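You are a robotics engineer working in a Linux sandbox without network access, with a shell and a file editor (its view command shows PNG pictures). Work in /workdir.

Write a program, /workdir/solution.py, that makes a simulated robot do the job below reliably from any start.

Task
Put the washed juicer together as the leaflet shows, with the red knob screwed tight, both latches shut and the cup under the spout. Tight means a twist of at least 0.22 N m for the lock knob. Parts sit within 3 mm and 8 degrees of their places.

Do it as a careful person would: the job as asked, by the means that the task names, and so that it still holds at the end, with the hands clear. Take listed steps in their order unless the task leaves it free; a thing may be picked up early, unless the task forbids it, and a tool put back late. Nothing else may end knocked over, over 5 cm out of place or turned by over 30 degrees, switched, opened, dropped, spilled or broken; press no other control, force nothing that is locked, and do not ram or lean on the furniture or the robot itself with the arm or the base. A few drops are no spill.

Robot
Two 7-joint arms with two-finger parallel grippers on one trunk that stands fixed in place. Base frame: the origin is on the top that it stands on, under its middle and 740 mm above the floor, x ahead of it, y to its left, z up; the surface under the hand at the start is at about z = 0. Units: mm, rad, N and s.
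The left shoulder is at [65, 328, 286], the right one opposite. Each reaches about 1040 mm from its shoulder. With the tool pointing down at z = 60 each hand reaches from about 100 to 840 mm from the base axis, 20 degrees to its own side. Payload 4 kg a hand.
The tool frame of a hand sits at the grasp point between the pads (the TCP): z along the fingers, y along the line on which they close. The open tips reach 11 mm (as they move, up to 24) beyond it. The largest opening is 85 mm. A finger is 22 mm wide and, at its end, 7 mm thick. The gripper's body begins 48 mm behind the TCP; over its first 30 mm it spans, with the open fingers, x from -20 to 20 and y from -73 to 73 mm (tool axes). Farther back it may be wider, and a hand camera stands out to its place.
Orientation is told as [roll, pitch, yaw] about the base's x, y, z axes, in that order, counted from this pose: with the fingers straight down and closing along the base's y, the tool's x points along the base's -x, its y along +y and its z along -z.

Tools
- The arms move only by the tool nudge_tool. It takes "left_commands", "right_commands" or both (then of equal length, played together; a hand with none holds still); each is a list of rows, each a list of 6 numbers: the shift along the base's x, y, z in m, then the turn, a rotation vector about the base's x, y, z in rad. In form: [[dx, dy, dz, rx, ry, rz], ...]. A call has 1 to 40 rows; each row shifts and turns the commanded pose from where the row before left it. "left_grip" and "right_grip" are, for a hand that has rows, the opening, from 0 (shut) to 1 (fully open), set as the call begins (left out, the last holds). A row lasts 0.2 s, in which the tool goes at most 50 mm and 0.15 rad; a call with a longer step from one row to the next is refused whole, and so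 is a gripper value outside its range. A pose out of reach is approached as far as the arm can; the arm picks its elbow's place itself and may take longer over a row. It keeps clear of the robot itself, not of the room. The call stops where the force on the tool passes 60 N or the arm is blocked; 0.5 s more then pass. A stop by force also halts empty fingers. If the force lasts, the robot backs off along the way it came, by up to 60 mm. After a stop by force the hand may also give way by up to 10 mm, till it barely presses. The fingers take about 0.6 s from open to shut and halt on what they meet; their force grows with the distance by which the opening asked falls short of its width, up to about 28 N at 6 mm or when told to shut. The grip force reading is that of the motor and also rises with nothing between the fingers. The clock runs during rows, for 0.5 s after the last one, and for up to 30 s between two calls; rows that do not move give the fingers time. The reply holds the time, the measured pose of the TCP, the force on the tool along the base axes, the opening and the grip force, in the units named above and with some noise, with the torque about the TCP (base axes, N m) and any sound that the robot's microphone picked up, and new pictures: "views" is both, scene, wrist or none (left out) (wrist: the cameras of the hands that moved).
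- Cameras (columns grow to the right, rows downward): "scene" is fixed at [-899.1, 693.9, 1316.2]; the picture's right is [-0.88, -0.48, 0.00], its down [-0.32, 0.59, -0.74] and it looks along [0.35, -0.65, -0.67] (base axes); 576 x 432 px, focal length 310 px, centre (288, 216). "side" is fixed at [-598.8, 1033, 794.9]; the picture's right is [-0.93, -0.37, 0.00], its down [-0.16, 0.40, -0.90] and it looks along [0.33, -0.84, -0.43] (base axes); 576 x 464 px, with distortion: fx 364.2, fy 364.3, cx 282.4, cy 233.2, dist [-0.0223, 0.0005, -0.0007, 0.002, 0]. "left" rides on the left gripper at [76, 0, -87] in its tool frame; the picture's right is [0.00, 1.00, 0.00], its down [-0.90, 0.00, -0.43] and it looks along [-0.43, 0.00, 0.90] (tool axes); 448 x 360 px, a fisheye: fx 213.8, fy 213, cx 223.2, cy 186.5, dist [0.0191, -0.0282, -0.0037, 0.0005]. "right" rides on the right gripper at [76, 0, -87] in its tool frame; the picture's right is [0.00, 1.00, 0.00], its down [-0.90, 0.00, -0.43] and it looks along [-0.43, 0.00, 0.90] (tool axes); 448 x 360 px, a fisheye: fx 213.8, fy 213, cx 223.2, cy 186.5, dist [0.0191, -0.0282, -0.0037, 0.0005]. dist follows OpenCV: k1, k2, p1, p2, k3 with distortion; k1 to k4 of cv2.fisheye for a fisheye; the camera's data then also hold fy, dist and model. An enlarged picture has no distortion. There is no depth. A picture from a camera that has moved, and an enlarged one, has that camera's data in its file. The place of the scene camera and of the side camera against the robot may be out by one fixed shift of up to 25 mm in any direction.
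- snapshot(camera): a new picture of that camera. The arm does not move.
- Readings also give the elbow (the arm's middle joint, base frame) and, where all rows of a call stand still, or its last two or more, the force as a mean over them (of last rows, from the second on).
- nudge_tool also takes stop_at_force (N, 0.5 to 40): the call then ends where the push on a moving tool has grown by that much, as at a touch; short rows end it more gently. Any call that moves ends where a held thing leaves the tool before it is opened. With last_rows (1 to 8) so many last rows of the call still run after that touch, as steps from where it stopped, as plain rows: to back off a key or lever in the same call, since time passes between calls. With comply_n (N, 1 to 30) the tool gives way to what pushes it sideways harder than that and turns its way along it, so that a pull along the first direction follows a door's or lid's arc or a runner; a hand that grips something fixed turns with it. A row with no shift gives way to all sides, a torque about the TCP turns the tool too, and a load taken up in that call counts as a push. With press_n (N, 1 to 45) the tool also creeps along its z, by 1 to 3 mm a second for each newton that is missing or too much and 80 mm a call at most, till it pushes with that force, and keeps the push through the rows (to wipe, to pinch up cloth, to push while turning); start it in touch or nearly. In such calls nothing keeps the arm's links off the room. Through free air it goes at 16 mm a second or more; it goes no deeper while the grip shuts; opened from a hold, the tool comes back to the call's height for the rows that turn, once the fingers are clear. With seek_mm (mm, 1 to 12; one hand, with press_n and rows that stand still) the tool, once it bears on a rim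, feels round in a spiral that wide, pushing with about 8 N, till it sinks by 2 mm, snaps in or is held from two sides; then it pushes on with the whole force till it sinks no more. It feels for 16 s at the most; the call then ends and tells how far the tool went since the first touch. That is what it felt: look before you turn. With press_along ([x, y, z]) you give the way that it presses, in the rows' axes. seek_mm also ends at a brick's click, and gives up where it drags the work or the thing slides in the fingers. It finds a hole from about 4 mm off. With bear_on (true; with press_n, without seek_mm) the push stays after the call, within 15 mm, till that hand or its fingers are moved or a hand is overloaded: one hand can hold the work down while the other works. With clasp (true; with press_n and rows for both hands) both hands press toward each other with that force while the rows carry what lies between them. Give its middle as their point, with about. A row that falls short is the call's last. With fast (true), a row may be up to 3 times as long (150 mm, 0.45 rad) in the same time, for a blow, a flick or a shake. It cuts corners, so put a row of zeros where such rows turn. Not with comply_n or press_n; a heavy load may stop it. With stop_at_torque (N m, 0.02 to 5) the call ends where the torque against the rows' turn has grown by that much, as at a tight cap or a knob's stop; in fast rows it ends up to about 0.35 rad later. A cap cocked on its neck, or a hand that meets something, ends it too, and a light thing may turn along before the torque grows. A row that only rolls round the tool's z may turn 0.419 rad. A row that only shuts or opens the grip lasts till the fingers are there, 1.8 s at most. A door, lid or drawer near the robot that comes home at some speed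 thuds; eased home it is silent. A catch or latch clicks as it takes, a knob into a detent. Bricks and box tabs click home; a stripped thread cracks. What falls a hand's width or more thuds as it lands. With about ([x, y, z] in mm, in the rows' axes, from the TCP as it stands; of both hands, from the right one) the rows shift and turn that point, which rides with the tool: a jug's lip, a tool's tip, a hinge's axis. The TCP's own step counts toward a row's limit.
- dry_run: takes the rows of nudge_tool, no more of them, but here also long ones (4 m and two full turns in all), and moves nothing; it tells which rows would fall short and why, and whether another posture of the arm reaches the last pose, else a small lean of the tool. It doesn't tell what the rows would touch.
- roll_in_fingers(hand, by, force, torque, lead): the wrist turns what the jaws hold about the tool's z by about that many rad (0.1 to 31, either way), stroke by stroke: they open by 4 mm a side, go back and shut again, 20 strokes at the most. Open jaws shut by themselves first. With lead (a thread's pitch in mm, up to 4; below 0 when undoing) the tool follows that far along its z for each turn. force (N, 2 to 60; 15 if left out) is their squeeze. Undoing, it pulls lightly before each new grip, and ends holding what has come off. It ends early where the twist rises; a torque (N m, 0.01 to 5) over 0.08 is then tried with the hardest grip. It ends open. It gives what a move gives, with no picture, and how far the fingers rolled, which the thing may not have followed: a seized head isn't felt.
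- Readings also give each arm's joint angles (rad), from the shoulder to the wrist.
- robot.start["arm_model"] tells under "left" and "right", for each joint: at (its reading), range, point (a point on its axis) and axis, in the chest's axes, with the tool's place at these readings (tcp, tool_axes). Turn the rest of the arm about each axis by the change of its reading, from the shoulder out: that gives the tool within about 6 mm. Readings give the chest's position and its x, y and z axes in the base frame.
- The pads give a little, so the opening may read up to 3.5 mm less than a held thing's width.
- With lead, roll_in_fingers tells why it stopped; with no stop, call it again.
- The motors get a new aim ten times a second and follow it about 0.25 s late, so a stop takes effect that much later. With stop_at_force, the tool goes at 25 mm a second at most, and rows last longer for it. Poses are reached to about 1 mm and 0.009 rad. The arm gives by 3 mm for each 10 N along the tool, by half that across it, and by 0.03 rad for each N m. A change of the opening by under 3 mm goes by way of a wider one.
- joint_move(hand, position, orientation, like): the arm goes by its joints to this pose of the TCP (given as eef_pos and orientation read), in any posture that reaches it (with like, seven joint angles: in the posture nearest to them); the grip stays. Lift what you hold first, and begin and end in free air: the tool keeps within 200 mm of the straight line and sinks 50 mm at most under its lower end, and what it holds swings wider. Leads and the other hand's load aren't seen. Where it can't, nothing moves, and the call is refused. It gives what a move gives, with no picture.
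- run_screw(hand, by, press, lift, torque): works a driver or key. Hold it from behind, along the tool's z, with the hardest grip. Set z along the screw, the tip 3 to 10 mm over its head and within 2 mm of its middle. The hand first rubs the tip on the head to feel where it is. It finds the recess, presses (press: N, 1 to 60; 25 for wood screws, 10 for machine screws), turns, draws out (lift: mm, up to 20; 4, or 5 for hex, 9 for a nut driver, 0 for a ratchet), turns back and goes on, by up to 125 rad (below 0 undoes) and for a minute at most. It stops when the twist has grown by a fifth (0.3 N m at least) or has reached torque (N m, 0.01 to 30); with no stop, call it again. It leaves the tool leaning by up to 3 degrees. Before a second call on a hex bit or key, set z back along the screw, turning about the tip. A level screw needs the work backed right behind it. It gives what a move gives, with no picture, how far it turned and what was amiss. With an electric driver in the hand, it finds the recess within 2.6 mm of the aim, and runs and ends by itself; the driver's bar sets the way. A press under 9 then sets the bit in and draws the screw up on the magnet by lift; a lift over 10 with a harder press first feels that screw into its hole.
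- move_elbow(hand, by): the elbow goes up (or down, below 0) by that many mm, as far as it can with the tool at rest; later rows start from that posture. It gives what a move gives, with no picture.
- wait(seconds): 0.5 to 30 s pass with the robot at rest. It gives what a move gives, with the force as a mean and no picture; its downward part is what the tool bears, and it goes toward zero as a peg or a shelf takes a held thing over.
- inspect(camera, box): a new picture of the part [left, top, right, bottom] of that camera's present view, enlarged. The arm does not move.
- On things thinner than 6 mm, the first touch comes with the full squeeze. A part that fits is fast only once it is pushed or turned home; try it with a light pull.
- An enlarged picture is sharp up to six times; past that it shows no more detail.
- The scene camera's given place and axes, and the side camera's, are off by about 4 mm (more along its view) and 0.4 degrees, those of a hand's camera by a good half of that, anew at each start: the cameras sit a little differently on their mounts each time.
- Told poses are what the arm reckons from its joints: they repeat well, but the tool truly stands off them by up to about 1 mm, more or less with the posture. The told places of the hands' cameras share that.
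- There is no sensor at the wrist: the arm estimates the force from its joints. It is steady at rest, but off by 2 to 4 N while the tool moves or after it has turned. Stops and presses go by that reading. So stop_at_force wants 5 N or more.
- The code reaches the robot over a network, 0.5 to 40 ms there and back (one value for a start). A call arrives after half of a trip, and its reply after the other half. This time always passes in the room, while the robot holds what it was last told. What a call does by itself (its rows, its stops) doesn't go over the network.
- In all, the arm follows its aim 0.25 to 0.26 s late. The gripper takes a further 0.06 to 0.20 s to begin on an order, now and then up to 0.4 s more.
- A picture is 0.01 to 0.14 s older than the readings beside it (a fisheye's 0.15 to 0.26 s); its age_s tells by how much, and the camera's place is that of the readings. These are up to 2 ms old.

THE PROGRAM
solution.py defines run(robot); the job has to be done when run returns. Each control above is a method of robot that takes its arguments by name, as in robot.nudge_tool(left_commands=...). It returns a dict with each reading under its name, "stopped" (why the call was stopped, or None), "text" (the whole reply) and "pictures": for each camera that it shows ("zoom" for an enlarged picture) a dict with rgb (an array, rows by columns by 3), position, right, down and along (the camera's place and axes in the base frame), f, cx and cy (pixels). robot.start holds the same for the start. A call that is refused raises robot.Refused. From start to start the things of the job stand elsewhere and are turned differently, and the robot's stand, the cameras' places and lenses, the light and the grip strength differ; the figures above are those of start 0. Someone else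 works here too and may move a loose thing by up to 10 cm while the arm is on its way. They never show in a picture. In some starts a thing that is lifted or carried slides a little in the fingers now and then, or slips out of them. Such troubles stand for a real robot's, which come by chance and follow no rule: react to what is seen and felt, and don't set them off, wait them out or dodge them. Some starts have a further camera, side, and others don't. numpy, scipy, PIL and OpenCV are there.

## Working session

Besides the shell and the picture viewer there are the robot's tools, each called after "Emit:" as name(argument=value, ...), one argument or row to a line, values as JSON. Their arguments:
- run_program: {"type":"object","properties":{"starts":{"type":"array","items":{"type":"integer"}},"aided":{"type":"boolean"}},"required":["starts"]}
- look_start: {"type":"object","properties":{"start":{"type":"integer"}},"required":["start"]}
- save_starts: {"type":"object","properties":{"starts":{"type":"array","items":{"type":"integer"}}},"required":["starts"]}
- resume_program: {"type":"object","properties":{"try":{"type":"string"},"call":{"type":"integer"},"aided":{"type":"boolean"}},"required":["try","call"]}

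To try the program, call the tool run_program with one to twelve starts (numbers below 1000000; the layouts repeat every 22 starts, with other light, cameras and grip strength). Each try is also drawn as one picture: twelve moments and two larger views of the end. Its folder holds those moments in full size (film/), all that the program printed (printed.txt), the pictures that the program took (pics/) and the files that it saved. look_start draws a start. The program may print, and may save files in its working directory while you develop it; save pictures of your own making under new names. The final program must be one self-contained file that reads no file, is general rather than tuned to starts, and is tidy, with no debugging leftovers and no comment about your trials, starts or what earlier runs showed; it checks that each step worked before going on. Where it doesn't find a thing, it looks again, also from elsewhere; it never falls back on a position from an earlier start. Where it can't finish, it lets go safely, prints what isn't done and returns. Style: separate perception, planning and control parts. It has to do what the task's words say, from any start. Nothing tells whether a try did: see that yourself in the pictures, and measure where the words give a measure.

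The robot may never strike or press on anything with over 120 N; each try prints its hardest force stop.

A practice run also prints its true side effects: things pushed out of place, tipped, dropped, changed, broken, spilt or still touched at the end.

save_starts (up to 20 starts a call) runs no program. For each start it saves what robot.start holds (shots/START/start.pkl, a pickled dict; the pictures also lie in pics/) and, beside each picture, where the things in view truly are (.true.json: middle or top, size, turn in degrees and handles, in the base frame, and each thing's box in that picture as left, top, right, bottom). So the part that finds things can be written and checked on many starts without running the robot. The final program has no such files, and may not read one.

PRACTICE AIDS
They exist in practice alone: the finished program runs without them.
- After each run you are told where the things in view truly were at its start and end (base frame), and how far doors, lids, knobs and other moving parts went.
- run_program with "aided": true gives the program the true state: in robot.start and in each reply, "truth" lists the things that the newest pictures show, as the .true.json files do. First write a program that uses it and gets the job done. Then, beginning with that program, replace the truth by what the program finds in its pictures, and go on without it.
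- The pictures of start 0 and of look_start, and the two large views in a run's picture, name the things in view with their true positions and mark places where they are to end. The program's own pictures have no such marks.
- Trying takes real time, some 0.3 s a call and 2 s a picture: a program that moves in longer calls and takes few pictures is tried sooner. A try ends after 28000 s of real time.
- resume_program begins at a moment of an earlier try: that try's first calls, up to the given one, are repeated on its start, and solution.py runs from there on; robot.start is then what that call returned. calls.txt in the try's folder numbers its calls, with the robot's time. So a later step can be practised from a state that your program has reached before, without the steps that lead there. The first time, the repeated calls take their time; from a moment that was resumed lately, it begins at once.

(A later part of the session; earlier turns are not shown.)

```bash
cd /workdir; cat src/d_vision.py src/e_search.py
```

```text
from c_models import *

# ======================================================================================
# Perception, part 1: pictures, and fitting a shape's edges to them
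# ======================================================================================

FAINT_EDGE = 0.07


def camera_pose(picture):
    axes = np.column_stack([picture["right"], picture["down"], picture["along"]])
    u, _, vt = np.linalg.svd(axes)
    return frame(picture["position"], u @ vt)


class View:
    """An enlarged picture, which has no distortion, with the place of its camera."""

    def __init__(self, picture, mount=None, blockers=None):
        self.rgb = np.asarray(picture["rgb"])
        self.f, self.centre = float(picture["f"]), np.array([picture["cx"], picture["cy"]], float)
        self.told = camera_pose(picture)
        self.mount = np.eye(4) if mount is None else mount
        self.blockers = np.zeros((0, 3, 3)) if blockers is None else blockers
        self.size = np.array(self.rgb.shape[1::-1])

    @property
    @functools.lru_cache(maxsize=6)
    def tone(self):
        return cv2.GaussianBlur(np.sqrt(self.rgb.astype(np.float32) + 8), (0, 0), 0.7)

    @property
    def pose(self):
        return self.told @ self.mount

    @property
    def eye(self):
        return self.pose[:3, 3]

    def local(self, points):
        return apply(inverse(self.pose), points)

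    def pixels(self, local):
        return self.f * local[..., :2] / np.maximum(local[..., 2:], 1e-3) + self.centre

    def project(self, points):
        return self.pixels(self.local(points))

    def inside(self, pixels, margin=3):
        return ((pixels > margin) & (pixels < self.size - 1 - margin)).all(-1)

    def scale(self, point):
        """Millimetres to a pixel at that point."""
        return max(self.local(point)[2], 20.0) / self.f

    def hidden(self, points, triangles, slack=0.8):
        """Which points lie behind any of the triangles or behind the hand."""
        faces = self.local(np.concatenate([triangles, self.blockers]))
        faces = faces[(faces[..., 2] > 1).all(1)]
        local = self.local(points)
        out = np.zeros(len(points), bool)
        if not len(faces) or not len(points):
            return out
        corner, spot = self.pixels(faces), self.pixels(local)
        side = np.roll(corner, -1, 1) - corner
        area = side[:, 0, 0] * side[:, 1, 1] - side[:, 0, 1] * side[:, 1, 0]
        low, high = corner.min(1), corner.max(1)
        keep = (area < -1e-6) & (low < spot.max(0)).all(1) & (high > spot.min(0)).all(1)
        corner, side, area, low, high, faces = (a[keep] for a in (corner, side, area, low, high, faces))
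        x, y = spot[:, :1], spot[:, 1:]
        p, t = np.nonzero((x >= low[:, 0]) & (x <= high[:, 0]) & (y >= low[:, 1]) & (y <= high[:, 1]))
        offset = spot[p, None] - corner[t]
        share = (side[t, :, 0] * offset[..., 1] - side[t, :, 1] * offset[..., 0]) / area[t, None]
        depth = 1 / np.maximum((share / faces[t][:, [2, 0, 1], 2]).sum(1), 1e-9)
        out[p[(share >= 0).all(1) & (depth < local[p, 2] - slack)]] = True
        return out

    def covered(self, triangles):
        """1 for each pixel that any of the triangles covers, else 0."""
        faces = self.local(triangles)
        corners = self.pixels(faces[(faces[..., 2] > 5).all(1)])
        corners = corners[(corners.max(1) > 0).all(1) & (corners.min(1) < self.size).all(1)]
        mask = np.zeros(self.size[::-1], np.uint8)
        for corner in np.round(corners).astype(np.int32):
            cv2.fillConvexPoly(mask, corner, 1)
        return mask

    def tint(self, triangles):
        """How much redder than green, and how much greener than blue, the triangles look; None if unseen."""
        depth = cv2.distanceTransform(self.covered(triangles), cv2.DIST_L2, 3) * (1 - self.covered(self.blockers))
        if not depth.any():
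            return None
        colour = np.median(self.rgb[depth > min(2, 0.6 * depth.max())], axis=0)
        return -np.diff(colour) / (colour.sum() + 10)

    @functools.lru_cache(maxsize=14)
    def field(self, blur):
        """Edge direction as a doubled angle, with a length of 1 on a clear edge and 0 on a plain face."""
        if blur:
            return cv2.GaussianBlur(self.field(0), (0, 0), blur) * math.sqrt(1 + blur * blur / 2.5)
        gx, gy = (cv2.Sobel(self.tone, cv2.CV_32F, *order, scale=1 / 8) for order in ((1, 0), (0, 1)))
        xx, yy, xy = (gx * gx).mean(2), (gy * gy).mean(2), (gx * gy).mean(2)
        return np.dstack([xx - yy, 2 * xy]) / (xx + yy + FAINT_EDGE ** 2)[..., None]


def lookup(image, pixels):
    """The image at fractional pixels, zero outside it."""
    flat = np.ascontiguousarray(pixels.reshape(-1, 2), np.float32)
    flat = np.concatenate([flat, np.zeros((-len(flat) % 1024 or 1024, 2), np.float32)]).reshape(-1, 1024, 2)
    values = cv2.remap(image, flat, None, cv2.INTER_LINEAR)
    return values.reshape(-1, *image.shape[2:])[:pixels.size // 2].reshape(pixels.shape[:-1] + image.shape[2:])


class Trace:
    """Points on those edges of a shape that one view should show, in the shape's own frame."""

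    def __init__(self, view, shape, pose, others=None, step=4.0, most=700):
        self.view = view
        index = shape.outline(apply(inverse(pose), view.eye))
        local = view.local(apply(pose, shape.edges[index]))
        ahead = (local[..., 2] > 5).all(1)
        index, ends = index[ahead], view.pixels(local[ahead])
        length = np.linalg.norm(ends[:, 1] - ends[:, 0], axis=1)
        total = np.r_[0, np.cumsum(length)]
        at = np.arange(0.5, total[-1], step)
        which = np.searchsorted(total, at) - 1
        edge, share = index[which], (at - total[which]) / length[which]
        along = shape.edges[edge, 1] - shape.edges[edge, 0]
        points = shape.edges[edge, 0] + share[:, None] * along
        keep = np.flatnonzero(view.inside(view.project(apply(pose, points))))
        keep = keep[::len(keep) // (2 * most) + 1]
        self.framed = len(keep)
        solid = shape.solid(pose)
        keep = keep[~view.hidden(apply(pose, points[keep]), solid if others is None else np.concatenate([solid, others]))]
        self.edge, self.share = edge[keep], share[keep]
        self.points, self.along = points[keep], unit(along[keep])

    def __len__(self):
        return len(self.points)

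    def drawn(self, poses):
        """Camera coordinates, pixels and edge normals of the points, for one pose or many."""
        relative = inverse(self.view.pose) @ poses
        turned = np.swapaxes(relative[..., :3, :3], -1, -2)
        local, along = self.points @ turned + relative[..., None, :3, 3], self.along @ turned
        tangent = unit(along[..., :2] * local[..., 2:] - local[..., :2] * along[..., 2:])
        return local, self.view.pixels(local), tangent[..., ::-1] * (1, -1)

    def response(self, poses, blur=0):
        """How well the picture bears out each point: 1 on an edge that runs its way."""
        _, pixels, normal = self.drawn(poses)
        field = lookup(self.view.field(blur), pixels)
        x, y = normal[..., 0], normal[..., 1]
        return field[..., 0] * (x * x - y * y) + field[..., 1] * 2 * x * y

    def measure(self, pose, reach):
        """For each point: how far off the picture's edge lies along its normal, and how plain it is."""
        local, pixels, normal = self.drawn(pose)
        count = int(math.ceil(reach)) + 2
        steps = np.arange(-count, count + 1)
        sideways = np.array([-1.5, 0, 1.5])[:, None, None] * (normal[:, ::-1] * (1, -1))[:, None, None]
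        line = pixels[:, None, None] + steps[:, None] * normal[:, None, None] + sideways
        profile = lookup(self.view.tone, np.clip(line, 0, self.view.size - 1)).mean(1)
        slope = np.sqrt(((profile[:, 2:] - profile[:, :-2]) ** 2).mean(2)) / 2
        before, here, after = slope[:, :-2], slope[:, 1:-1], slope[:, 2:]
        where = steps[2:-2] + 0.5 * (before - after) / np.minimum(before - 2 * here + after, -1e-6)
        plain = here ** 2 / (here ** 2 + 0.06 ** 2)
        merit = ((here >= before) & (here > after)) * plain * here ** 0.3 * np.exp(-1.2 * np.minimum((where / reach) ** 2, 9))
        best = (np.arange(len(self)), merit.argmax(1))
        found = merit[best] > 1e-3
        return local, normal, np.where(found, where[best], 0), plain[best] * found

    def support(self, pose, within=1.3):
        """For each point, 0 to 1: whether an edge of its direction lies right there."""
        _, _, offset, plain = self.measure(pose, 2.0)
        return (np.abs(offset) < within) * np.clip(self.response(pose) * 2, 0, 1) * (plain > 0.15)


def twist(vector):
    return frame(vector[:3], rot(vector[3:]))


def fit(views, shape, pose, loose, others=None, reaches=(5, 3, 2, 1.5), about=None, mount_loose=None, step=4.0):
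    """Moves `pose` till the shape's edges lie on those of the views.

    `loose` tells how far the pose may be out, as three shifts and three turns in the frame `about`.
    With `mount_loose` the camera's seat on the hand, which the views share, is corrected as well.
    """
    about = pose if about is None else about
    held = inverse(about) @ pose
    spread = np.maximum(np.r_[loose, np.zeros(6) if mount_loose is None else mount_loose], 1e-6)
    state, mount = np.zeros(12), views[0].mount.copy()
    for reach in reaches:
        traces = [t for t in (Trace(v, shape, pose, others, step) for v in views) if len(t)]
        if not traces:
            break
        for _ in range(2):
            rows, offsets, weights = [], [], []
            base = about @ twist(state[:6])
            for trace in traces:
                local, normal, offset, plain = trace.measure(pose, reach)
                depth = local[:, 2:]
                pull = trace.view.f / depth * np.hstack([normal, -(normal * local[:, :2] / depth).sum(1, keepdims=True)])
                own = pull @ (inverse(trace.view.pose) @ base)[:3, :3]
                rows.append(np.hstack([own, np.cross(apply(held, trace.points), own), -pull, -np.cross(local, pull)]))
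                offsets.append(offset)
                weights.append(plain)
            rows, offsets, weights = np.vstack(rows) * spread, np.concatenate(offsets), np.concatenate(weights)
            change = np.zeros(12)
            for width in (reach, reach * 0.6, reach * 0.4):
                weight = weights / (1 + ((offsets - rows @ change) / width) ** 2) ** 2 * 0.5
                change = np.linalg.solve((rows.T * weight) @ rows + np.eye(12), (rows.T * weight) @ offsets - state / spread)
            state += change * spread
            pose = about @ twist(state[:6]) @ held
            if mount_loose is not None:
                views[0].mount[:] = mount @ twist(state[6:])
    return pose


def agreement(views, shape, pose, others=None):
    """The share of the shape's visible edges that the views bear out, and how many points tell so."""
    traces = [t for t in (Trace(v, shape, pose, others) for v in views) if len(t)]
    votes = np.concatenate([t.support(pose) for t in traces] + [np.zeros(0)])
    return (float(votes.mean()) if len(votes) else 0.0), len(votes)
from d_vision import *

# ======================================================================================
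# Perception, part 2: finding a shape near where it is expected
# ======================================================================================


def grid(counts):
    return np.stack(np.meshgrid(*(np.arange(-n, n + 1) for n in counts), indexing="ij"), -1).astype(float)


def likely_poses(views, shape, pose, span, swing, others, about, keep=3):
    """The poses that suit the views best, within `span` mm and `swing` rad in the x-y plane of `about`."""
    traces = [t for t in (Trace(v, shape, pose, others, 5.0, 90) for v in views) if len(t)]
    if not traces:
        return []
    held = inverse(about) @ pose
    lever = max(np.linalg.norm(apply(held, t.points)[:, :2], axis=1).mean() for t in traces)
    pixel = min(t.view.scale(apply(pose, t.points.mean(0))) for t in traces)

    def poses(moves):
        out = np.tile(np.eye(4), (len(moves), 1, 1))
        out[:, :3, :3], out[:, :2, 3] = axis_turns(2, moves[:, 2] / lever), moves[:, :2]
        return about @ out @ held

    def merit(moves, step):
        chunks = np.array_split(moves, len(moves) // 400 + 1)
        return np.concatenate([sum(t.response(poses(chunk), round(0.45 * step / pixel, 1)).sum(-1) for t in traces)
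                               for chunk in chunks])

    step = max(span / 7, swing * lever / 10, 3 * pixel)
    moves = grid([math.ceil(span / step)] * 2 + [math.ceil(swing * lever / step)]) * step
    merits = merit(moves.reshape(-1, 3), step).reshape(moves.shape[:-1])
    peaks = merits == ndimage.maximum_filter(merits, 3)
    best = moves[peaks][np.argsort(-merits[peaks])[:keep]]
    while step > 3 * pixel:
        step /= 2
        around = grid((2, 2, 2 if swing else 0)).reshape(-1, 3) * step
        best = [move + around[merit(move + around, step).argmax()] for move in best]
    return list(poses(np.array(best)))


Finding = collections.namedtuple("Finding", "pose score points")
CERTAIN, SURE, LIKELY, DOUBTFUL, FAINT = 0.85, 0.7, 0.52, 0.4, 0.3
STANDING = (5, 5, 0.7, 0.004, 0.004, 0.1)
LYING = (5, 5, 1.0, 0.025, 0.025, 0.1)
IN_FINGERS = (2.5, 2.5, 0.6, 0.02, 0.03, 0.08)
TWISTED = (2.0, 1.0, 1.5, 0.03, 0.04, 0.06)


def locate(views, shape, pose, span, swing, loose, others=None, about=None, enough=SURE):
    """The best fit of the shape around `pose`; see `likely_poses` and `fit`."""
    about = pose if about is None else about
    best = Finding(pose, 0.0, 0)
    for start in likely_poses(views, shape, pose, span, swing, others, about):
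        if best.score < enough and (not best.points or gap(start, best.pose)[0] > 1.0):
            found = fit(views, shape, start, loose, others, about=start @ inverse(pose) @ about)
            best = max(best, Finding(found, *agreement(views, shape, found, others)), key=lambda finding: finding.score)
    return best


# ======================================================================================
# Perception, part 3: finding things anywhere on the table
# ======================================================================================

CELL = 2.5
LEVEL = 8.0


def level_edges(view, known):
    """The view's edges as they would run on a level plane, times their weight, and that weight."""
    field = view.field(0)
    angle = np.arctan2(field[..., 1], field[..., 0]) / 2
    u, v = ((np.indices(view.size[::-1])[::-1] - view.centre[:, None, None]) / view.f).astype(np.float32)
    axes = view.pose[:3, :3].astype(np.float32)
    across = np.dstack([np.cos(angle), np.sin(angle), -u * np.cos(angle) - v * np.sin(angle)]) @ axes[:2].T
    doubled = 2 * np.arctan2(across[..., 1], across[..., 0])
    steepness = -(axes[2, 0] * u + axes[2, 1] * v + axes[2, 2]) / np.sqrt(1 + u * u + v * v)
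    weight = np.clip(steepness - 0.3, 0, 1) ** 2 * (1 - cv2.dilate(view.covered(np.concatenate([known, view.blockers])), None, iterations=3))
    blur = CELL * view.f / view.eye[2]
    strength = np.hypot(field[..., 0], field[..., 1]) * weight * math.sqrt(1 + blur * blur / 2.5)
    return cv2.GaussianBlur(np.dstack([strength * np.cos(doubled), strength * np.sin(doubled), weight]), (0, 0), blur)


@functools.lru_cache(maxsize=None)
def top_edges(shape):
    """Points on the edges that show from above, and the way that each runs."""
    corners = shape.triangles.reshape(-1, 3)
    reach = np.abs(corners[:, :2]).max() * 1.4
    above = View(dict(rgb=np.zeros((200, 200, 3), np.uint8), f=100 * 1500 / reach, cx=100, cy=100,
                      position=(0, 0, 1500), right=(1, 0, 0), down=(0, -1, 0), along=(0, 0, -1)))
    trace = Trace(above, shape, np.eye(4), step=0.5, most=5000)
    keep = np.flatnonzero(np.abs(trace.along[:, 2]) < 0.85)
    keep = keep[np.linspace(0, len(keep) - 1, 110).astype(int)]
    return trace.points[keep], np.arctan2(trace.along[keep, 1], trace.along[keep, 0])


class Overview:
    """The edges of many views, laid on level planes over a patch of the table, with known things left out."""

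    def __init__(self, views, low, high, known):
        self.views, self.low = views, np.array(low, float)
        self.count = np.ceil((np.array(high) - low) / CELL).astype(int)
        self.layers = [(view, level_edges(view, known)) for view in views]
        self._levels = {}

    def level(self, number):
        """The two halves of the edge field on one level, each indexed by x and y."""
        if number not in self._levels:
            plane = np.array([[0, CELL, self.low[0]], [CELL, 0, self.low[1]], [0, 0, number * LEVEL], [0, 0, 1]])
            total = np.zeros((*self.count, 3), np.float32)
            for view, layer in self.layers:
                lens = np.array([[view.f, 0, view.centre[0]], [0, view.f, view.centre[1]], [0, 0, 1]])
                total += cv2.warpPerspective(layer, lens @ inverse(view.pose)[:3] @ plane, tuple(self.count[::-1]),
                                             flags=cv2.INTER_LINEAR | cv2.WARP_INVERSE_MAP)
            self._levels[number] = np.moveaxis(total[..., :2] / (total[..., 2:] + 0.05), -1, 0).astype(np.float16, order="C")
        return self._levels[number].astype(np.float32)

    def candidates(self, shape, period, most, yaws=None):
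        """The upright poses at which the shape's edges are borne out best."""
        points, headings = top_edges(shape)
        lever = np.linalg.norm(points[:, :2], axis=1).mean()
        stride = 2 if lever > 55 else 1
        if yaws is None:
            yaws = np.linspace(0, period, math.ceil(period * lever / (1.6 * CELL * stride)) or 1, endpoint=False)
        pad = int(np.linalg.norm(points[:, :2], axis=1).max() / CELL / stride) + 2
        numbers = np.round(points[:, 2] / LEVEL).astype(int)
        numbers = np.where(numbers > 18, numbers // 4 * 4 + 1, numbers)
        fields = {n: [np.pad(cv2.blur(plane, (stride * 2 - 1,) * 2)[::stride, ::stride], pad) for plane in self.level(n)]
                  for n in set(numbers)}
        rows, columns = -(-self.count // stride)
        best, best_yaw = np.full((rows, columns), -np.inf, np.float32), np.zeros((rows, columns), np.float32)
        for yaw in yaws:
            total = np.zeros_like(best)
            cells = np.round(apply(turn(z=yaw), points)[:, :2] / CELL / stride).astype(int) + pad
            for (i, j), number, heading in zip(cells, numbers, 2 * (headings + yaw)):
                for plane, share in zip(fields[number], (-math.cos(heading), -math.sin(heading))):
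                    cv2.scaleAdd(plane[i:i + rows, j:j + columns], share, total, total)
            best_yaw[total > best] = yaw
            best = np.maximum(best, total)
        peaks = np.argwhere(best == ndimage.maximum_filter(best, int(lever / CELL / stride) + 3))
        peaks = peaks[np.argsort(-best[tuple(peaks.T)])[:most]]
        return np.array([upright(*(self.low + peak * CELL * stride), 0, best_yaw[tuple(peak)]) for peak in peaks])

    def clutter(self, known):
        """Points on low things that no known footprint accounts for."""
        busy = (cv2.blur((np.hypot(*self.level(1)) > 0.75).astype(np.float32), (5, 5)) > 0.35).astype(np.uint8)
        explained = np.zeros_like(busy)
        for outline in known:
            cv2.fillConvexPoly(explained, ((outline - self.low) / CELL).astype(np.int32)[..., ::-1].copy(), 1)
        busy[cv2.dilate(explained, None, iterations=9) > 0] = 0
        spots = self.low + 2 * CELL * np.argwhere(busy[::2, ::2])
        return np.concatenate([ring(spots, z) for z in (4, 14, 24)])


def unlikeness(seen, tint):
    """0 to 1: how far a colour is from the tint, which may show paler or deeper."""
    if seen is None:
        return 0.0
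    off = np.linalg.norm(seen - np.outer(np.linspace(0.7, 2.7, 21), tint), axis=1).min()
    return 1 - math.exp(-(off / 0.11) ** 2)


def locate_resting(view, part, pose, span, others):
    """The best fit of a part that may have slid and turned on the table; a wrong colour lowers its score."""
    turns = bool(part.period) or math.sin(tilt_of(pose)) > 0.3
    swing = min(span * 1.3 / part.radius, 0.3) if turns else 0
    loose = np.multiply(STANDING if is_upright(pose) else LYING, (1, 1, 1, 1, 1, turns))
    found = locate([view], part.shape, pose, span, swing, loose, others, shift(*apply(pose, part.middle)[:2]))
    unlike = max([unlikeness(view.tint(shape.solid(found.pose)), tint) for shape, tint in part.colours] + [0])
    return found._replace(score=found.score * (1 - 0.5 * unlike))


def recognise(views, part, start, others):
    """Fits the part around `start` in each view by itself, as cameras may disagree, and pools what they tell."""
    middle = apply(start, part.middle)
    views = [view for view in views if view.inside(view.project(middle), -0.3 * part.radius / view.scale(middle))]
    findings = [locate_resting(view, part, start, 9, others) for view in views]
    framed = [view.inside(view.project(apply(start, part.shape.skin(8.0)))).mean() for view in views]
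    weights = [f.score ** 3 * f.points * share ** 3 for f, share in zip(findings, framed)]
    points = sum(f.points for f in findings)
    if not sum(weights):
        return Finding(start, 0.0, points)
    x, y, change, score = np.average([(*f.pose[:2, 3], yaw_of(f.pose @ inverse(start)), f.score) for f in findings], 0, weights)
    return Finding(frame((x, y, start[2, 3]), rot(UP * change) @ start[:3, :3]), score * points / (points + 6), points)


def footprint(shape, pose):
    return cv2.convexHull(apply(pose, shape.triangles.reshape(-1, 3))[:, :2].astype(np.float32))


def search(overview, part, rest, things, plausible, yaws=None):
    """The likeliest place of the part in that rest among the known things; `plausible` rates poses from 0 to 1."""
    solids = np.concatenate([shape.solid(pose) for shape, pose in things])
    taken = [footprint(shape, pose) for shape, pose in things if shape not in (LATCH, MOTOR.shape, MAST)]
    best, tries = Finding(None, LIKELY - 0.03, 0), 6 if part.radius > 70 else 16
    starts = overview.candidates(rest.shape, rest.period, 80, yaws) @ rest.pose
    for start in sorted(starts, key=lambda pose: plausible(pose) < 0.82):
        middle = apply(start, part.middle)
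        vacant = all(cv2.pointPolygonTest(outline, middle[:2].tolist(), True) < -10 for outline in taken)
        if tries and vacant and best.score < min(SURE, plausible(start)):
            near = np.linalg.norm(solids[:, 0, :2] - middle[:2], axis=1) < part.radius + 330
            found = recognise(overview.views, part, start, solids[near])
            found = found._replace(score=found.score * plausible(start))
            best = found if found.score > best.score + 0.03 else best
            tries -= 1
    return best


def locate_held(view, part, pose, tool):
    """The best fit of a part in the fingers, where it may have slid, swung or twisted."""
    pads = tool @ turn(x=math.pi / 2)
    unmoved = fit([view], part.shape, pose, IN_FINGERS, reaches=(12, 8, 5, 3, 2, 1.5), about=pads)
    best = Finding(unmoved, *agreement([view], part.shape, unmoved))
    for span, swing, about, loose in ((5, 0.1, pads, IN_FINGERS), (3, 0.14, tool, TWISTED), (16, 0.55, pads, IN_FINGERS)):
        if best.score < CERTAIN:
            start = best.pose if best.score > DOUBTFUL and about is tool else pose
            again = locate([view], part.shape, start, span, swing, loose, about=about, enough=CERTAIN)
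            best = again if again.score > best.score + 0.03 else best
    return best


def locate_seated(views, part, seat, others):
    """The best fit of a part at its seat, or short of it on the way in."""
    loose = (*part.play, 0.03, 0.03, 0.04 if part.period else 0)
    way_out = np.eye(3)[part.play.argmax()] * (-1 if part is DRAWER else 1)
    best = Finding(seat, 0.0, 0)
    for short in (0, 4, 8, 13, 19):
        if best.score < CERTAIN:
            pose = fit(views, part.shape, seat @ shift(*short * way_out), loose, others, (7, 4, 2.5, 1.5))
            found = Finding(pose, *agreement(views, part.shape, pose, others))
            best = found if found.score > best.score + 0.04 else best
    return best
```

```bash
cd /workdir; sed -n 1,340p src/f_planning.py
```

```text
from e_search import *

# ======================================================================================
# Planning, part 1: what the arms reach and what they keep clear of
# ======================================================================================

SWIVELS = np.radians([0, 20, -20, 40, -40, 60, -60])
LEAST_MARGIN = np.array([0.1, 0.1, 0.1, 0.08, 0.1, 0.06, 0.2])
LEAST_BEND = 0.3
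MAST_BALLS = np.array([(0, 0, z, 20) for z in range(120, 800, 30)] + [(30, 0, 900, 95)], float)


class Arm:
    """One arm, taken as a ball shoulder, an elbow and a ball wrist."""

    def __init__(self, start, hand):
        model = start["arm_model"][hand]
        chest = frame(start["chest position"], np.array(start["chest axes"]).T)
        self.limits = np.array(model["range"])
        carried, self.joints = chest, []
        for reading, point, axis in zip(model["at"], model["point"], model["axis"]):
            self.joints.append((apply(carried, point), unit(carried[:3, :3] @ axis)))
            carried = carried @ frame(point, rot(-reading * unit(axis))) @ shift(*-np.array(point))
        self.stretched = carried @ frame(model["tcp"], np.array(model["tool_axes"]).T)
        self.signs = np.sign([axis[1] + axis[2] for _, axis in self.joints])
        heights = [point[2] for point, _ in self.joints[1::2]] + [self.stretched[2, 3]]
        self.shoulder = np.array([*self.joints[0][0][:2], heights[0]])
        self.upper, self.fore, self.hand = np.diff(heights)

    def forward(self, postures):
        """The tool's pose and the elbow for each row of joint angles."""
        carried = [np.eye(4)]
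        for angles, (point, axis) in zip(postures.T, self.joints):
            hinge = np.tile(np.eye(4), (len(angles), 1, 1))
            hinge[:, :3, :3] = rot(np.outer(angles, axis))
            carried.append(carried[-1] @ shift(*point) @ hinge @ shift(*-point))
        return carried[-1] @ self.stretched, (carried[3] @ shift(*self.joints[3][0]))[:, :3, 3]

    def bearing(self, point):
        return math.atan2(point[1] - self.shoulder[1], point[0] - self.shoulder[0])

    def postures(self, tools):
        """Joint angles and elbows for each tool pose and each swivel of the elbow."""
        wrist = tools[:, :3, 3] - self.hand * tools[:, :3, 2] - self.shoulder
        span = np.linalg.norm(wrist, axis=1)
        line = unit(wrist)
        side = unit(np.cross(UP, line))
        lift = np.arccos(np.clip((self.upper ** 2 + span ** 2 - self.fore ** 2) / (2 * self.upper * span), -1, 1))
        outward = np.cos(SWIVELS)[:, None] * np.cross(line, side)[:, None] + np.sin(SWIVELS)[:, None] * side[:, None]
        upper = (np.cos(lift)[:, None] * line)[:, None] + np.sin(lift)[:, None, None] * outward
        fore = unit(wrist[:, None] - self.upper * upper)
        heading = np.arctan2(line[:, 1], line[:, 0])[:, None]
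        q1 = heading + wrap(np.arctan2(upper[..., 1], upper[..., 0]) - heading, math.pi)
        q2 = np.arctan2(upper[..., 0] * np.cos(q1) + upper[..., 1] * np.sin(q1), upper[..., 2])
        axes = axis_turns(2, q1) @ axis_turns(1, q2)
        fore = np.einsum("nkji,nkj->nki", axes, fore)
        q3, q4 = np.arctan2(fore[..., 1], fore[..., 0]), np.arccos(np.clip(fore[..., 2], -1, 1))
        axes = axes @ axis_turns(2, q3) @ axis_turns(1, q4)
        rest = np.swapaxes(axes, -1, -2) @ (tools[:, :3, :3] @ self.stretched[:3, :3].T)[:, None]
        q5, q7 = np.arctan2(rest[..., 1, 2], rest[..., 0, 2]), np.arctan2(rest[..., 2, 1], -rest[..., 2, 0])
        q6 = np.arccos(np.clip(rest[..., 2, 2], -1, 1))
        return np.stack([wrap(q1), q2, q3, q4, q5, q6, q7], -1) * self.signs, self.shoulder + self.upper * upper

    def balls(self, tools, elbows):
        """The upper arm, forearm and hand as rows of x, y, z and radius; six, five and seven of them."""
        wrist = tools[..., :3, 3] - self.hand * tools[..., :3, 2]
        camera = tools[..., :3, :3] @ (62, 0, -135) + tools[..., :3, 3]
        tcp = tools[..., :3, 3]
        rows = [(self.shoulder + s * (elbows - self.shoulder), 58) for s in np.linspace(0.15, 1, 6)]
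        rows += [(elbows + s * (wrist - elbows), 52) for s in np.linspace(0.2, 1, 5)]
        rows += [(wrist + s * (tcp - wrist), r) for s, r in ((0.17, 48), (0.34, 46), (0.5, 46), (0.66, 50), (0.8, 60), (0.97, 30))]
        rows += [(camera, 48)]
        return np.stack([np.concatenate([np.broadcast_to(p, elbows.shape), np.full(elbows.shape[:-1] + (1,), r)], -1)
                         for p, r in rows], -2)

    def room(self, tools, elbows, obstacles):
        """The arm's gap to the obstacles, or that of its hand to its upper arm."""
        balls = self.balls(tools, elbows).astype(np.float32)
        return np.minimum(ball_gap(balls[..., :14, :], obstacles.astype(np.float32)), ball_gap(balls[..., 11:, :], balls[..., :4, :]))

    def options(self, tools, obstacles):
        """For each tool pose and each swivel: how awkward the posture is (infinite if out of reach), and that posture."""
        angles, elbows = self.postures(tools)
        margin = np.minimum(angles - self.limits[:, 0], self.limits[:, 1] - angles) - LEAST_MARGIN
        margin[..., 3] = np.minimum(margin[..., 3], angles[..., 3] - LEAST_BEND)
        room = self.room(tools[:, None], elbows, obstacles)
        cost = 1.5 * np.exp(-np.maximum(margin, 0) / 0.15).sum(-1) + 3 * np.exp(-np.maximum(room, 0) / 20) + 1.5 * SWIVELS ** 2
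        cost[(margin < 0).any(-1) | (room < 5)] = np.inf
        return cost, angles


def ball_gap(these, those):
    """The narrowest gap between two sets of balls."""
    a, b = these[..., :, None, :], those[..., None, :, :]
    apart = np.sqrt(sum((a[..., k] - b[..., k]) ** 2 for k in range(3)))
    return (apart - a[..., 3] - b[..., 3]).min((-1, -2))


FAR_ENOUGH = 25.0


def hand_clearance(tools, opening, cloud, enough=FAR_ENOUGH):
    """For each tool pose, the distance from the hand to the nearest point of the cloud, up to `enough`."""
    poses, sizes = (array.astype(np.float32) for array in hand_boxes(round(opening)))
    corners = hand_corners(tools, opening)
    cloud = cloud[cloud[:, 2] > corners[..., 2].min() - enough]
    cloud = cloud[((cloud > corners.min((0, 1)) - enough) & (cloud < corners.max((0, 1)) + enough)).all(1)]
    out = np.full(len(tools), float(enough))
    for k, tool in enumerate(tools):
        x, y, z = inverse(tool)[:3].astype(np.float32) @ np.vstack([cloud.T, np.ones(len(cloud), np.float32)])
        x_, y = np.abs(x), np.abs(y)
        near = (y < 76 + enough) & (z < 25 + enough) & ((x_ < 20 + enough) | ((z < enough - 70) & (x_ < 102 + enough)))
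        local = np.column_stack([x[near], y[near], z[near]])
        beyond = np.abs((local - poses[:, None, :3, 3]) @ poses[:, :3, :3]) - sizes[:, None]
        outside = np.maximum(np.maximum(beyond[..., 0], beyond[..., 1]), beyond[..., 2])
        near = outside < enough
        distance = np.linalg.norm(np.maximum(beyond[near], 0), axis=-1) + np.minimum(outside[near], 0)
        out[k] = distance.min(initial=enough)
    return out


@functools.lru_cache(maxsize=None)
def box_corners(opening):
    half = np.array([apply(pose, CUBE_CORNERS * size) for pose, size in zip(*hand_boxes(opening))])
    return np.concatenate([half, half * (1, -1, 1)], 1).reshape(-1, 3)


def hand_corners(tools, opening):
    """The corners of the hand's boxes at each tool pose; the first 32 are those of the fingers."""
    tools = np.asarray(tools)
    return box_corners(round(opening)) @ np.swapaxes(tools[:, :3, :3], 1, 2) + tools[:, None, :3, 3]


def glide(poses, step=12.0):
    """The poses with more in between, no farther apart than `step` mm or its worth in turning."""
    out = [poses[0]]
    for a, b in zip(poses, poses[1:]):
        distance, angle = gap(a, b)
        count = max(1, math.ceil(max(distance, 320 * angle) / step))
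        out += [between(a, b, (k + 1) / count) for k in range(count)]
    return np.array(out)


class Scene:
    """Where things are believed to be."""

    def __init__(self, arms):
        self.arms = arms
        self.things = {"mast": (MAST, np.eye(4))}
        self.things.update({f"{hand} foot": (ARM_FOOT, shift(*arm.shoulder[:2])) for hand, arm in arms.items()})
        self.clutter = np.zeros((0, 3))
        self.table, self.wall = None, math.inf
        self.idle, self.busy = {}, None
        self.assembly = [MOTOR.name]

    def put(self, part, pose):
        self.things[part.name] = (part.shape, pose)

    def take(self, part):
        self.things.pop(part.name, None)

    def pose(self, part):
        return self.things[part.name][1] if part.name in self.things else None

    def put_latch(self, side, angle):
        name = f"latch {side}"
        self.things[name] = (LATCH, self.pose(MOTOR) @ latch_pose(side, angle))
        self.assembly += [name] * (name not in self.assembly)

    def assembly_shape(self):
        """The juicer as built so far, in the motor unit's frame."""
        back = inverse(self.pose(MOTOR))
        return functools.reduce(Shape.__add__, (shape.moved(back @ pose) for shape, pose in map(self.things.get, self.assembly)))

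    def move(self, part, pose):
        """Corrects a part's pose; the motor unit takes along what is built on it."""
        change = pose @ inverse(self.pose(part))
        for name in self.assembly if part is MOTOR else [part.name]:
            shape, old = self.things[name]
            self.things[name] = (shape, frame((change @ old)[:3, 3], rot(rotvec((change @ old)[:3, :3]))))

    def solids(self, about, without):
        """The triangles of the things around a spot, but for those named."""
        return np.concatenate([shape.solid(pose) for name, (shape, pose) in self.things.items()
                               if name not in without and np.linalg.norm(pose[:2, 3] - about[:2]) < 330] + [np.zeros((0, 3, 3))])

    def seats(self, part):
        """The poses in which the part is home."""
        seat = self.pose(part.mate) @ part.seat
        return [upright(*seat[:3, 3], yaw_of(seat) + angle) for angle in part.turns()]

    def nearest_seat(self, part, pose):
        """The way of being home that is nearest to the pose."""
        seat = min(self.seats(part), key=lambda option: gap(option, pose)[1])
        return seat if part.period else upright(*seat[:3, 3], yaw_of(pose))

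    def loose(self):
        """The parts that are not built in yet."""
        return [part for part in PARTS if part.name not in self.assembly]

    def footprints(self):
        return [footprint(*thing) for thing in self.things.values()]

    def mark_out_table(self):
        """Takes what things stand on for the table, and the back of the farthest for the wall."""
        self.table = cv2.convexHull(np.concatenate(self.footprints()))
        self.wall = float(self.table[..., 0].max()) + 4

    def is_table(self, spot, margin):
        return cv2.pointPolygonTest(self.table, [*map(float, spot)], True) > margin

    def cloud(self, about, reach, without=None, spacing=3.0):
        """Points on everything within `reach` of the spot `about` on the table."""
        clouds = [self.clutter]
        for name, (shape, pose) in self.things.items():
            if name != without and np.linalg.norm(pose[:2, 3] - about[:2]) < reach + 250:
                clouds.append(apply(pose, shape.skin(spacing if shape not in (LEAFLET.shape, MAST, ARM_FOOT) else 8.0)))
        cloud = np.concatenate(clouds)
        return cloud[np.linalg.norm(cloud[:, :2] - about[:2], axis=1) < reach].astype(np.float32)

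    def obstacles(self, hand):
        """The mast and the other arm, as balls."""
        return np.concatenate([MAST_BALLS, self.idle[other_hand(hand)]])

    def reach(self, hand, tools):
        """For each tool pose: how awkward the best posture is (infinite if there is none), and that posture."""
        tools = np.asarray(tools).reshape(-1, 4, 4)
        _, first, index = np.unique(np.round(tools.reshape(-1, 16), 2) + 0.0, axis=0, return_index=True, return_inverse=True)
        cost, angles = map(np.concatenate, zip(*(self.arms[hand].options(tools[first[k:k + 200]], self.obstacles(hand))
                                                 for k in range(0, len(first), 200))))
        best = (index.ravel(), cost.argmin(1)[index.ravel()])
        return cost[best], angles[best]

    def posture_before(self, hand, tools):
        """The posture at the first tool pose that best serves the others too, or None."""
        cost, angles = self.arms[hand].options(np.array(tools), self.obstacles(hand))
        total = cost[0] + np.minimum(cost[1:], 30).sum(0)
        return angles[0, total.argmin()] if np.isfinite(total.min()) else None

    def room(self, tools, opening):
        """For each tool pose, how far the hand behind its fingers keeps from the table and the wall."""
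        corners = hand_corners(tools, opening)[:, 32:]
        return np.minimum(corners[..., 2].min(1) - 3, self.wall - corners[..., 0].max(1))

    def clearance(self, tools, opening, cloud, enough=FAR_ENOUGH):
        return np.minimum(hand_clearance(tools, opening, cloud, enough), self.room(tools, opening))

    def rest_pose(self, hand):
        arm = self.arms[hand]
        bearing = math.copysign(1.25, arm.shoulder[1])
        return frame((*(arm.shoulder + polar(380, bearing))[:2], 380), rot((0, 0, bearing + math.pi / 2)) @ TOOL_DOWN)

    def rest_balls(self, hand):
        tool = self.rest_pose(hand)
        return self.arms[hand].balls(tool, self.arms[hand].postures(tool[None])[1][0, 0])


class Transit:
    """A move from the tool pose `start` to `goal` that keeps `berth` clear. `load` is a cloud in the tool's frame."""

    def __init__(self, scene, hand, start, goal, opening, load, berth):
        self.scene, self.hand, self.arm = scene, hand, scene.arms[hand]
        self.ends, self.opening, self.load, self.berth = np.array([start, goal]), opening, load, berth
        self.cloud = scene.cloud(self.ends[:, :3, 3].mean(0), gap(start, goal)[0] / 2 + 450, spacing=8.0)
        self.tree = cKDTree(self.cloud)
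        self.at_ends = self.clearance(self.ends)

    def clearance(self, tools):
        free = self.scene.clearance(tools, self.opening, self.cloud)
        if self.load is not None:
            points = np.array([apply(tool, self.load) for tool in tools])
            near = self.tree.query(points, distance_upper_bound=FAR_ENOUGH)[0].min(1)
            free = np.minimum(free, np.minimum(near, points[..., 2].min(1)))
        return free

    def is_free(self, tools):
        """Whether the hand keeps well clear of everything, or near the ends as clear as it is there."""
        from_ends = np.linalg.norm(tools[:, None, :3, 3] - self.ends[:, :3, 3], axis=-1)
        needed = np.minimum((self.at_ends + 0.15 * from_ends).min(1) - 2, self.berth)
        return all((self.clearance(tools[k::5]) > needed[k::5]).all() for k in range(min(5, len(tools))))

    def way(self, posture, last_posture):
        """The shortest free way as tool poses and the postures for them, or None."""
        for tools in sorted(ways(self.arm, *self.ends, last_posture[6] - posture[6]), key=way_length):
            cost, postures = self.scene.reach(self.hand, tools[1:])
            cost[-1], postures[-1] = 0, last_posture
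            usable = np.flatnonzero(np.isfinite(cost))
            if (len(usable) == len(cost) - usable[0] and usable[0] <= 3
                    and np.abs(np.diff(postures[usable, 6])).max(initial=0) < 2 and self.is_free(glide(tools, 22))):
                return list(zip(tools[1:][usable], postures[usable]))
        return None

    def runs_straight(self, start, end):
        """Whether the joints may run evenly between two pairs of tool pose and posture."""
        shares = np.linspace(0, 1, 5 + int(np.abs(end[1] - start[1]).max() / 0.06))[:, None]
        tools, elbows = self.arm.forward(start[1] + shares * (end[1] - start[1]))
        places, chord = tools[:, :3, 3], start[0][:3, 3] + shares * (end[0][:3, 3] - start[0][:3, 3])
        places += (1 - shares) * (chord[0] - places[0]) + shares * (chord[-1] - places[-1])
        room = self.arm.room(tools, elbows, self.scene.obstacles(self.hand))
        return (np.linalg.norm(places - chord, axis=1).max() < 130 and places[:, 2].min() > chord[:, 2].min() - 25
                and room.min() > min(room[0], room[-1], 25) - 4 and self.is_free(tools))


def way_length(way):
    steps = np.diff(way[:, :3, 3], axis=0)
    return np.linalg.norm(steps, axis=1).sum() + 0.3 * np.abs(steps[:, 2]).sum()


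def ways(arm, start, goal, roll):
    """Ways that swing round the arm's foot, low or high and tight or wide, while the last joint turns by `roll`."""
    ends = (start, goal)
    bearings = np.array([arm.bearing(end[:3, 3]) for end in ends])
    radii = [np.linalg.norm(end[:2, 3] - arm.shoulder[:2]) for end in ends]
    yaws = np.array([yaw_of(end[:3, :3] @ TOOL_DOWN) for end in ends])
    leans = [rotvec(rot((0, 0, -yaw)) @ end[:3, :3] @ TOOL_DOWN) for yaw, end in zip(yaws, ends)]
    expected = bearings[1] - bearings[0] - arm.signs[6] * roll
    yaws[1] = yaws[0] + expected + wrap(yaws[1] - yaws[0] - expected)
    s = np.linspace(0, 1, 21)
    direct = [(None, 1.0)]
    raised = list(itertools.product((0, 50, 100, 170, 250), (0.2, 0.6)))
    turning = ((0, 1), (0.5, 1), (0, 0.5))
    for when, (rise, ramp), bulge, erect in itertools.product(turning, direct + raised, (0, 90, -90, 180, -180), (0, 1)):
        if rise is None:
            u, z = s, np.interp(s, (0, 1), (start[2, 3], goal[2, 3]))
        else:
            top = max(start[2, 3], goal[2, 3]) + rise
            u = np.clip((s - 0.1) / 0.8, 0, 1) if ramp < 0.5 else s
            z = np.interp(s, (0, ramp, max(ramp, 0.8), 1), (start[2, 3], top, top, goal[2, 3]))
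        arch = np.sin(math.pi * u)
        places = polar(np.interp(u, (0, 1), radii) + bulge * arch ** 0.7, np.interp(u, (0, 1), bearings), z)
        lean = (leans[0] + np.outer(u, leans[1] - leans[0])) * (1 - erect * arch ** 0.7)[:, None]
        way = np.tile(np.eye(4), (len(s), 1, 1))
        way[:, :3, 3] = places + (*arm.shoulder[:2], 0)
        way[:, :3, :3] = rot(np.outer(np.interp(u, when, yaws), UP)) @ rot(lean) @ TOOL_DOWN
        yield way


# ======================================================================================
# Planning, part 2: grasps
# ======================================================================================
```

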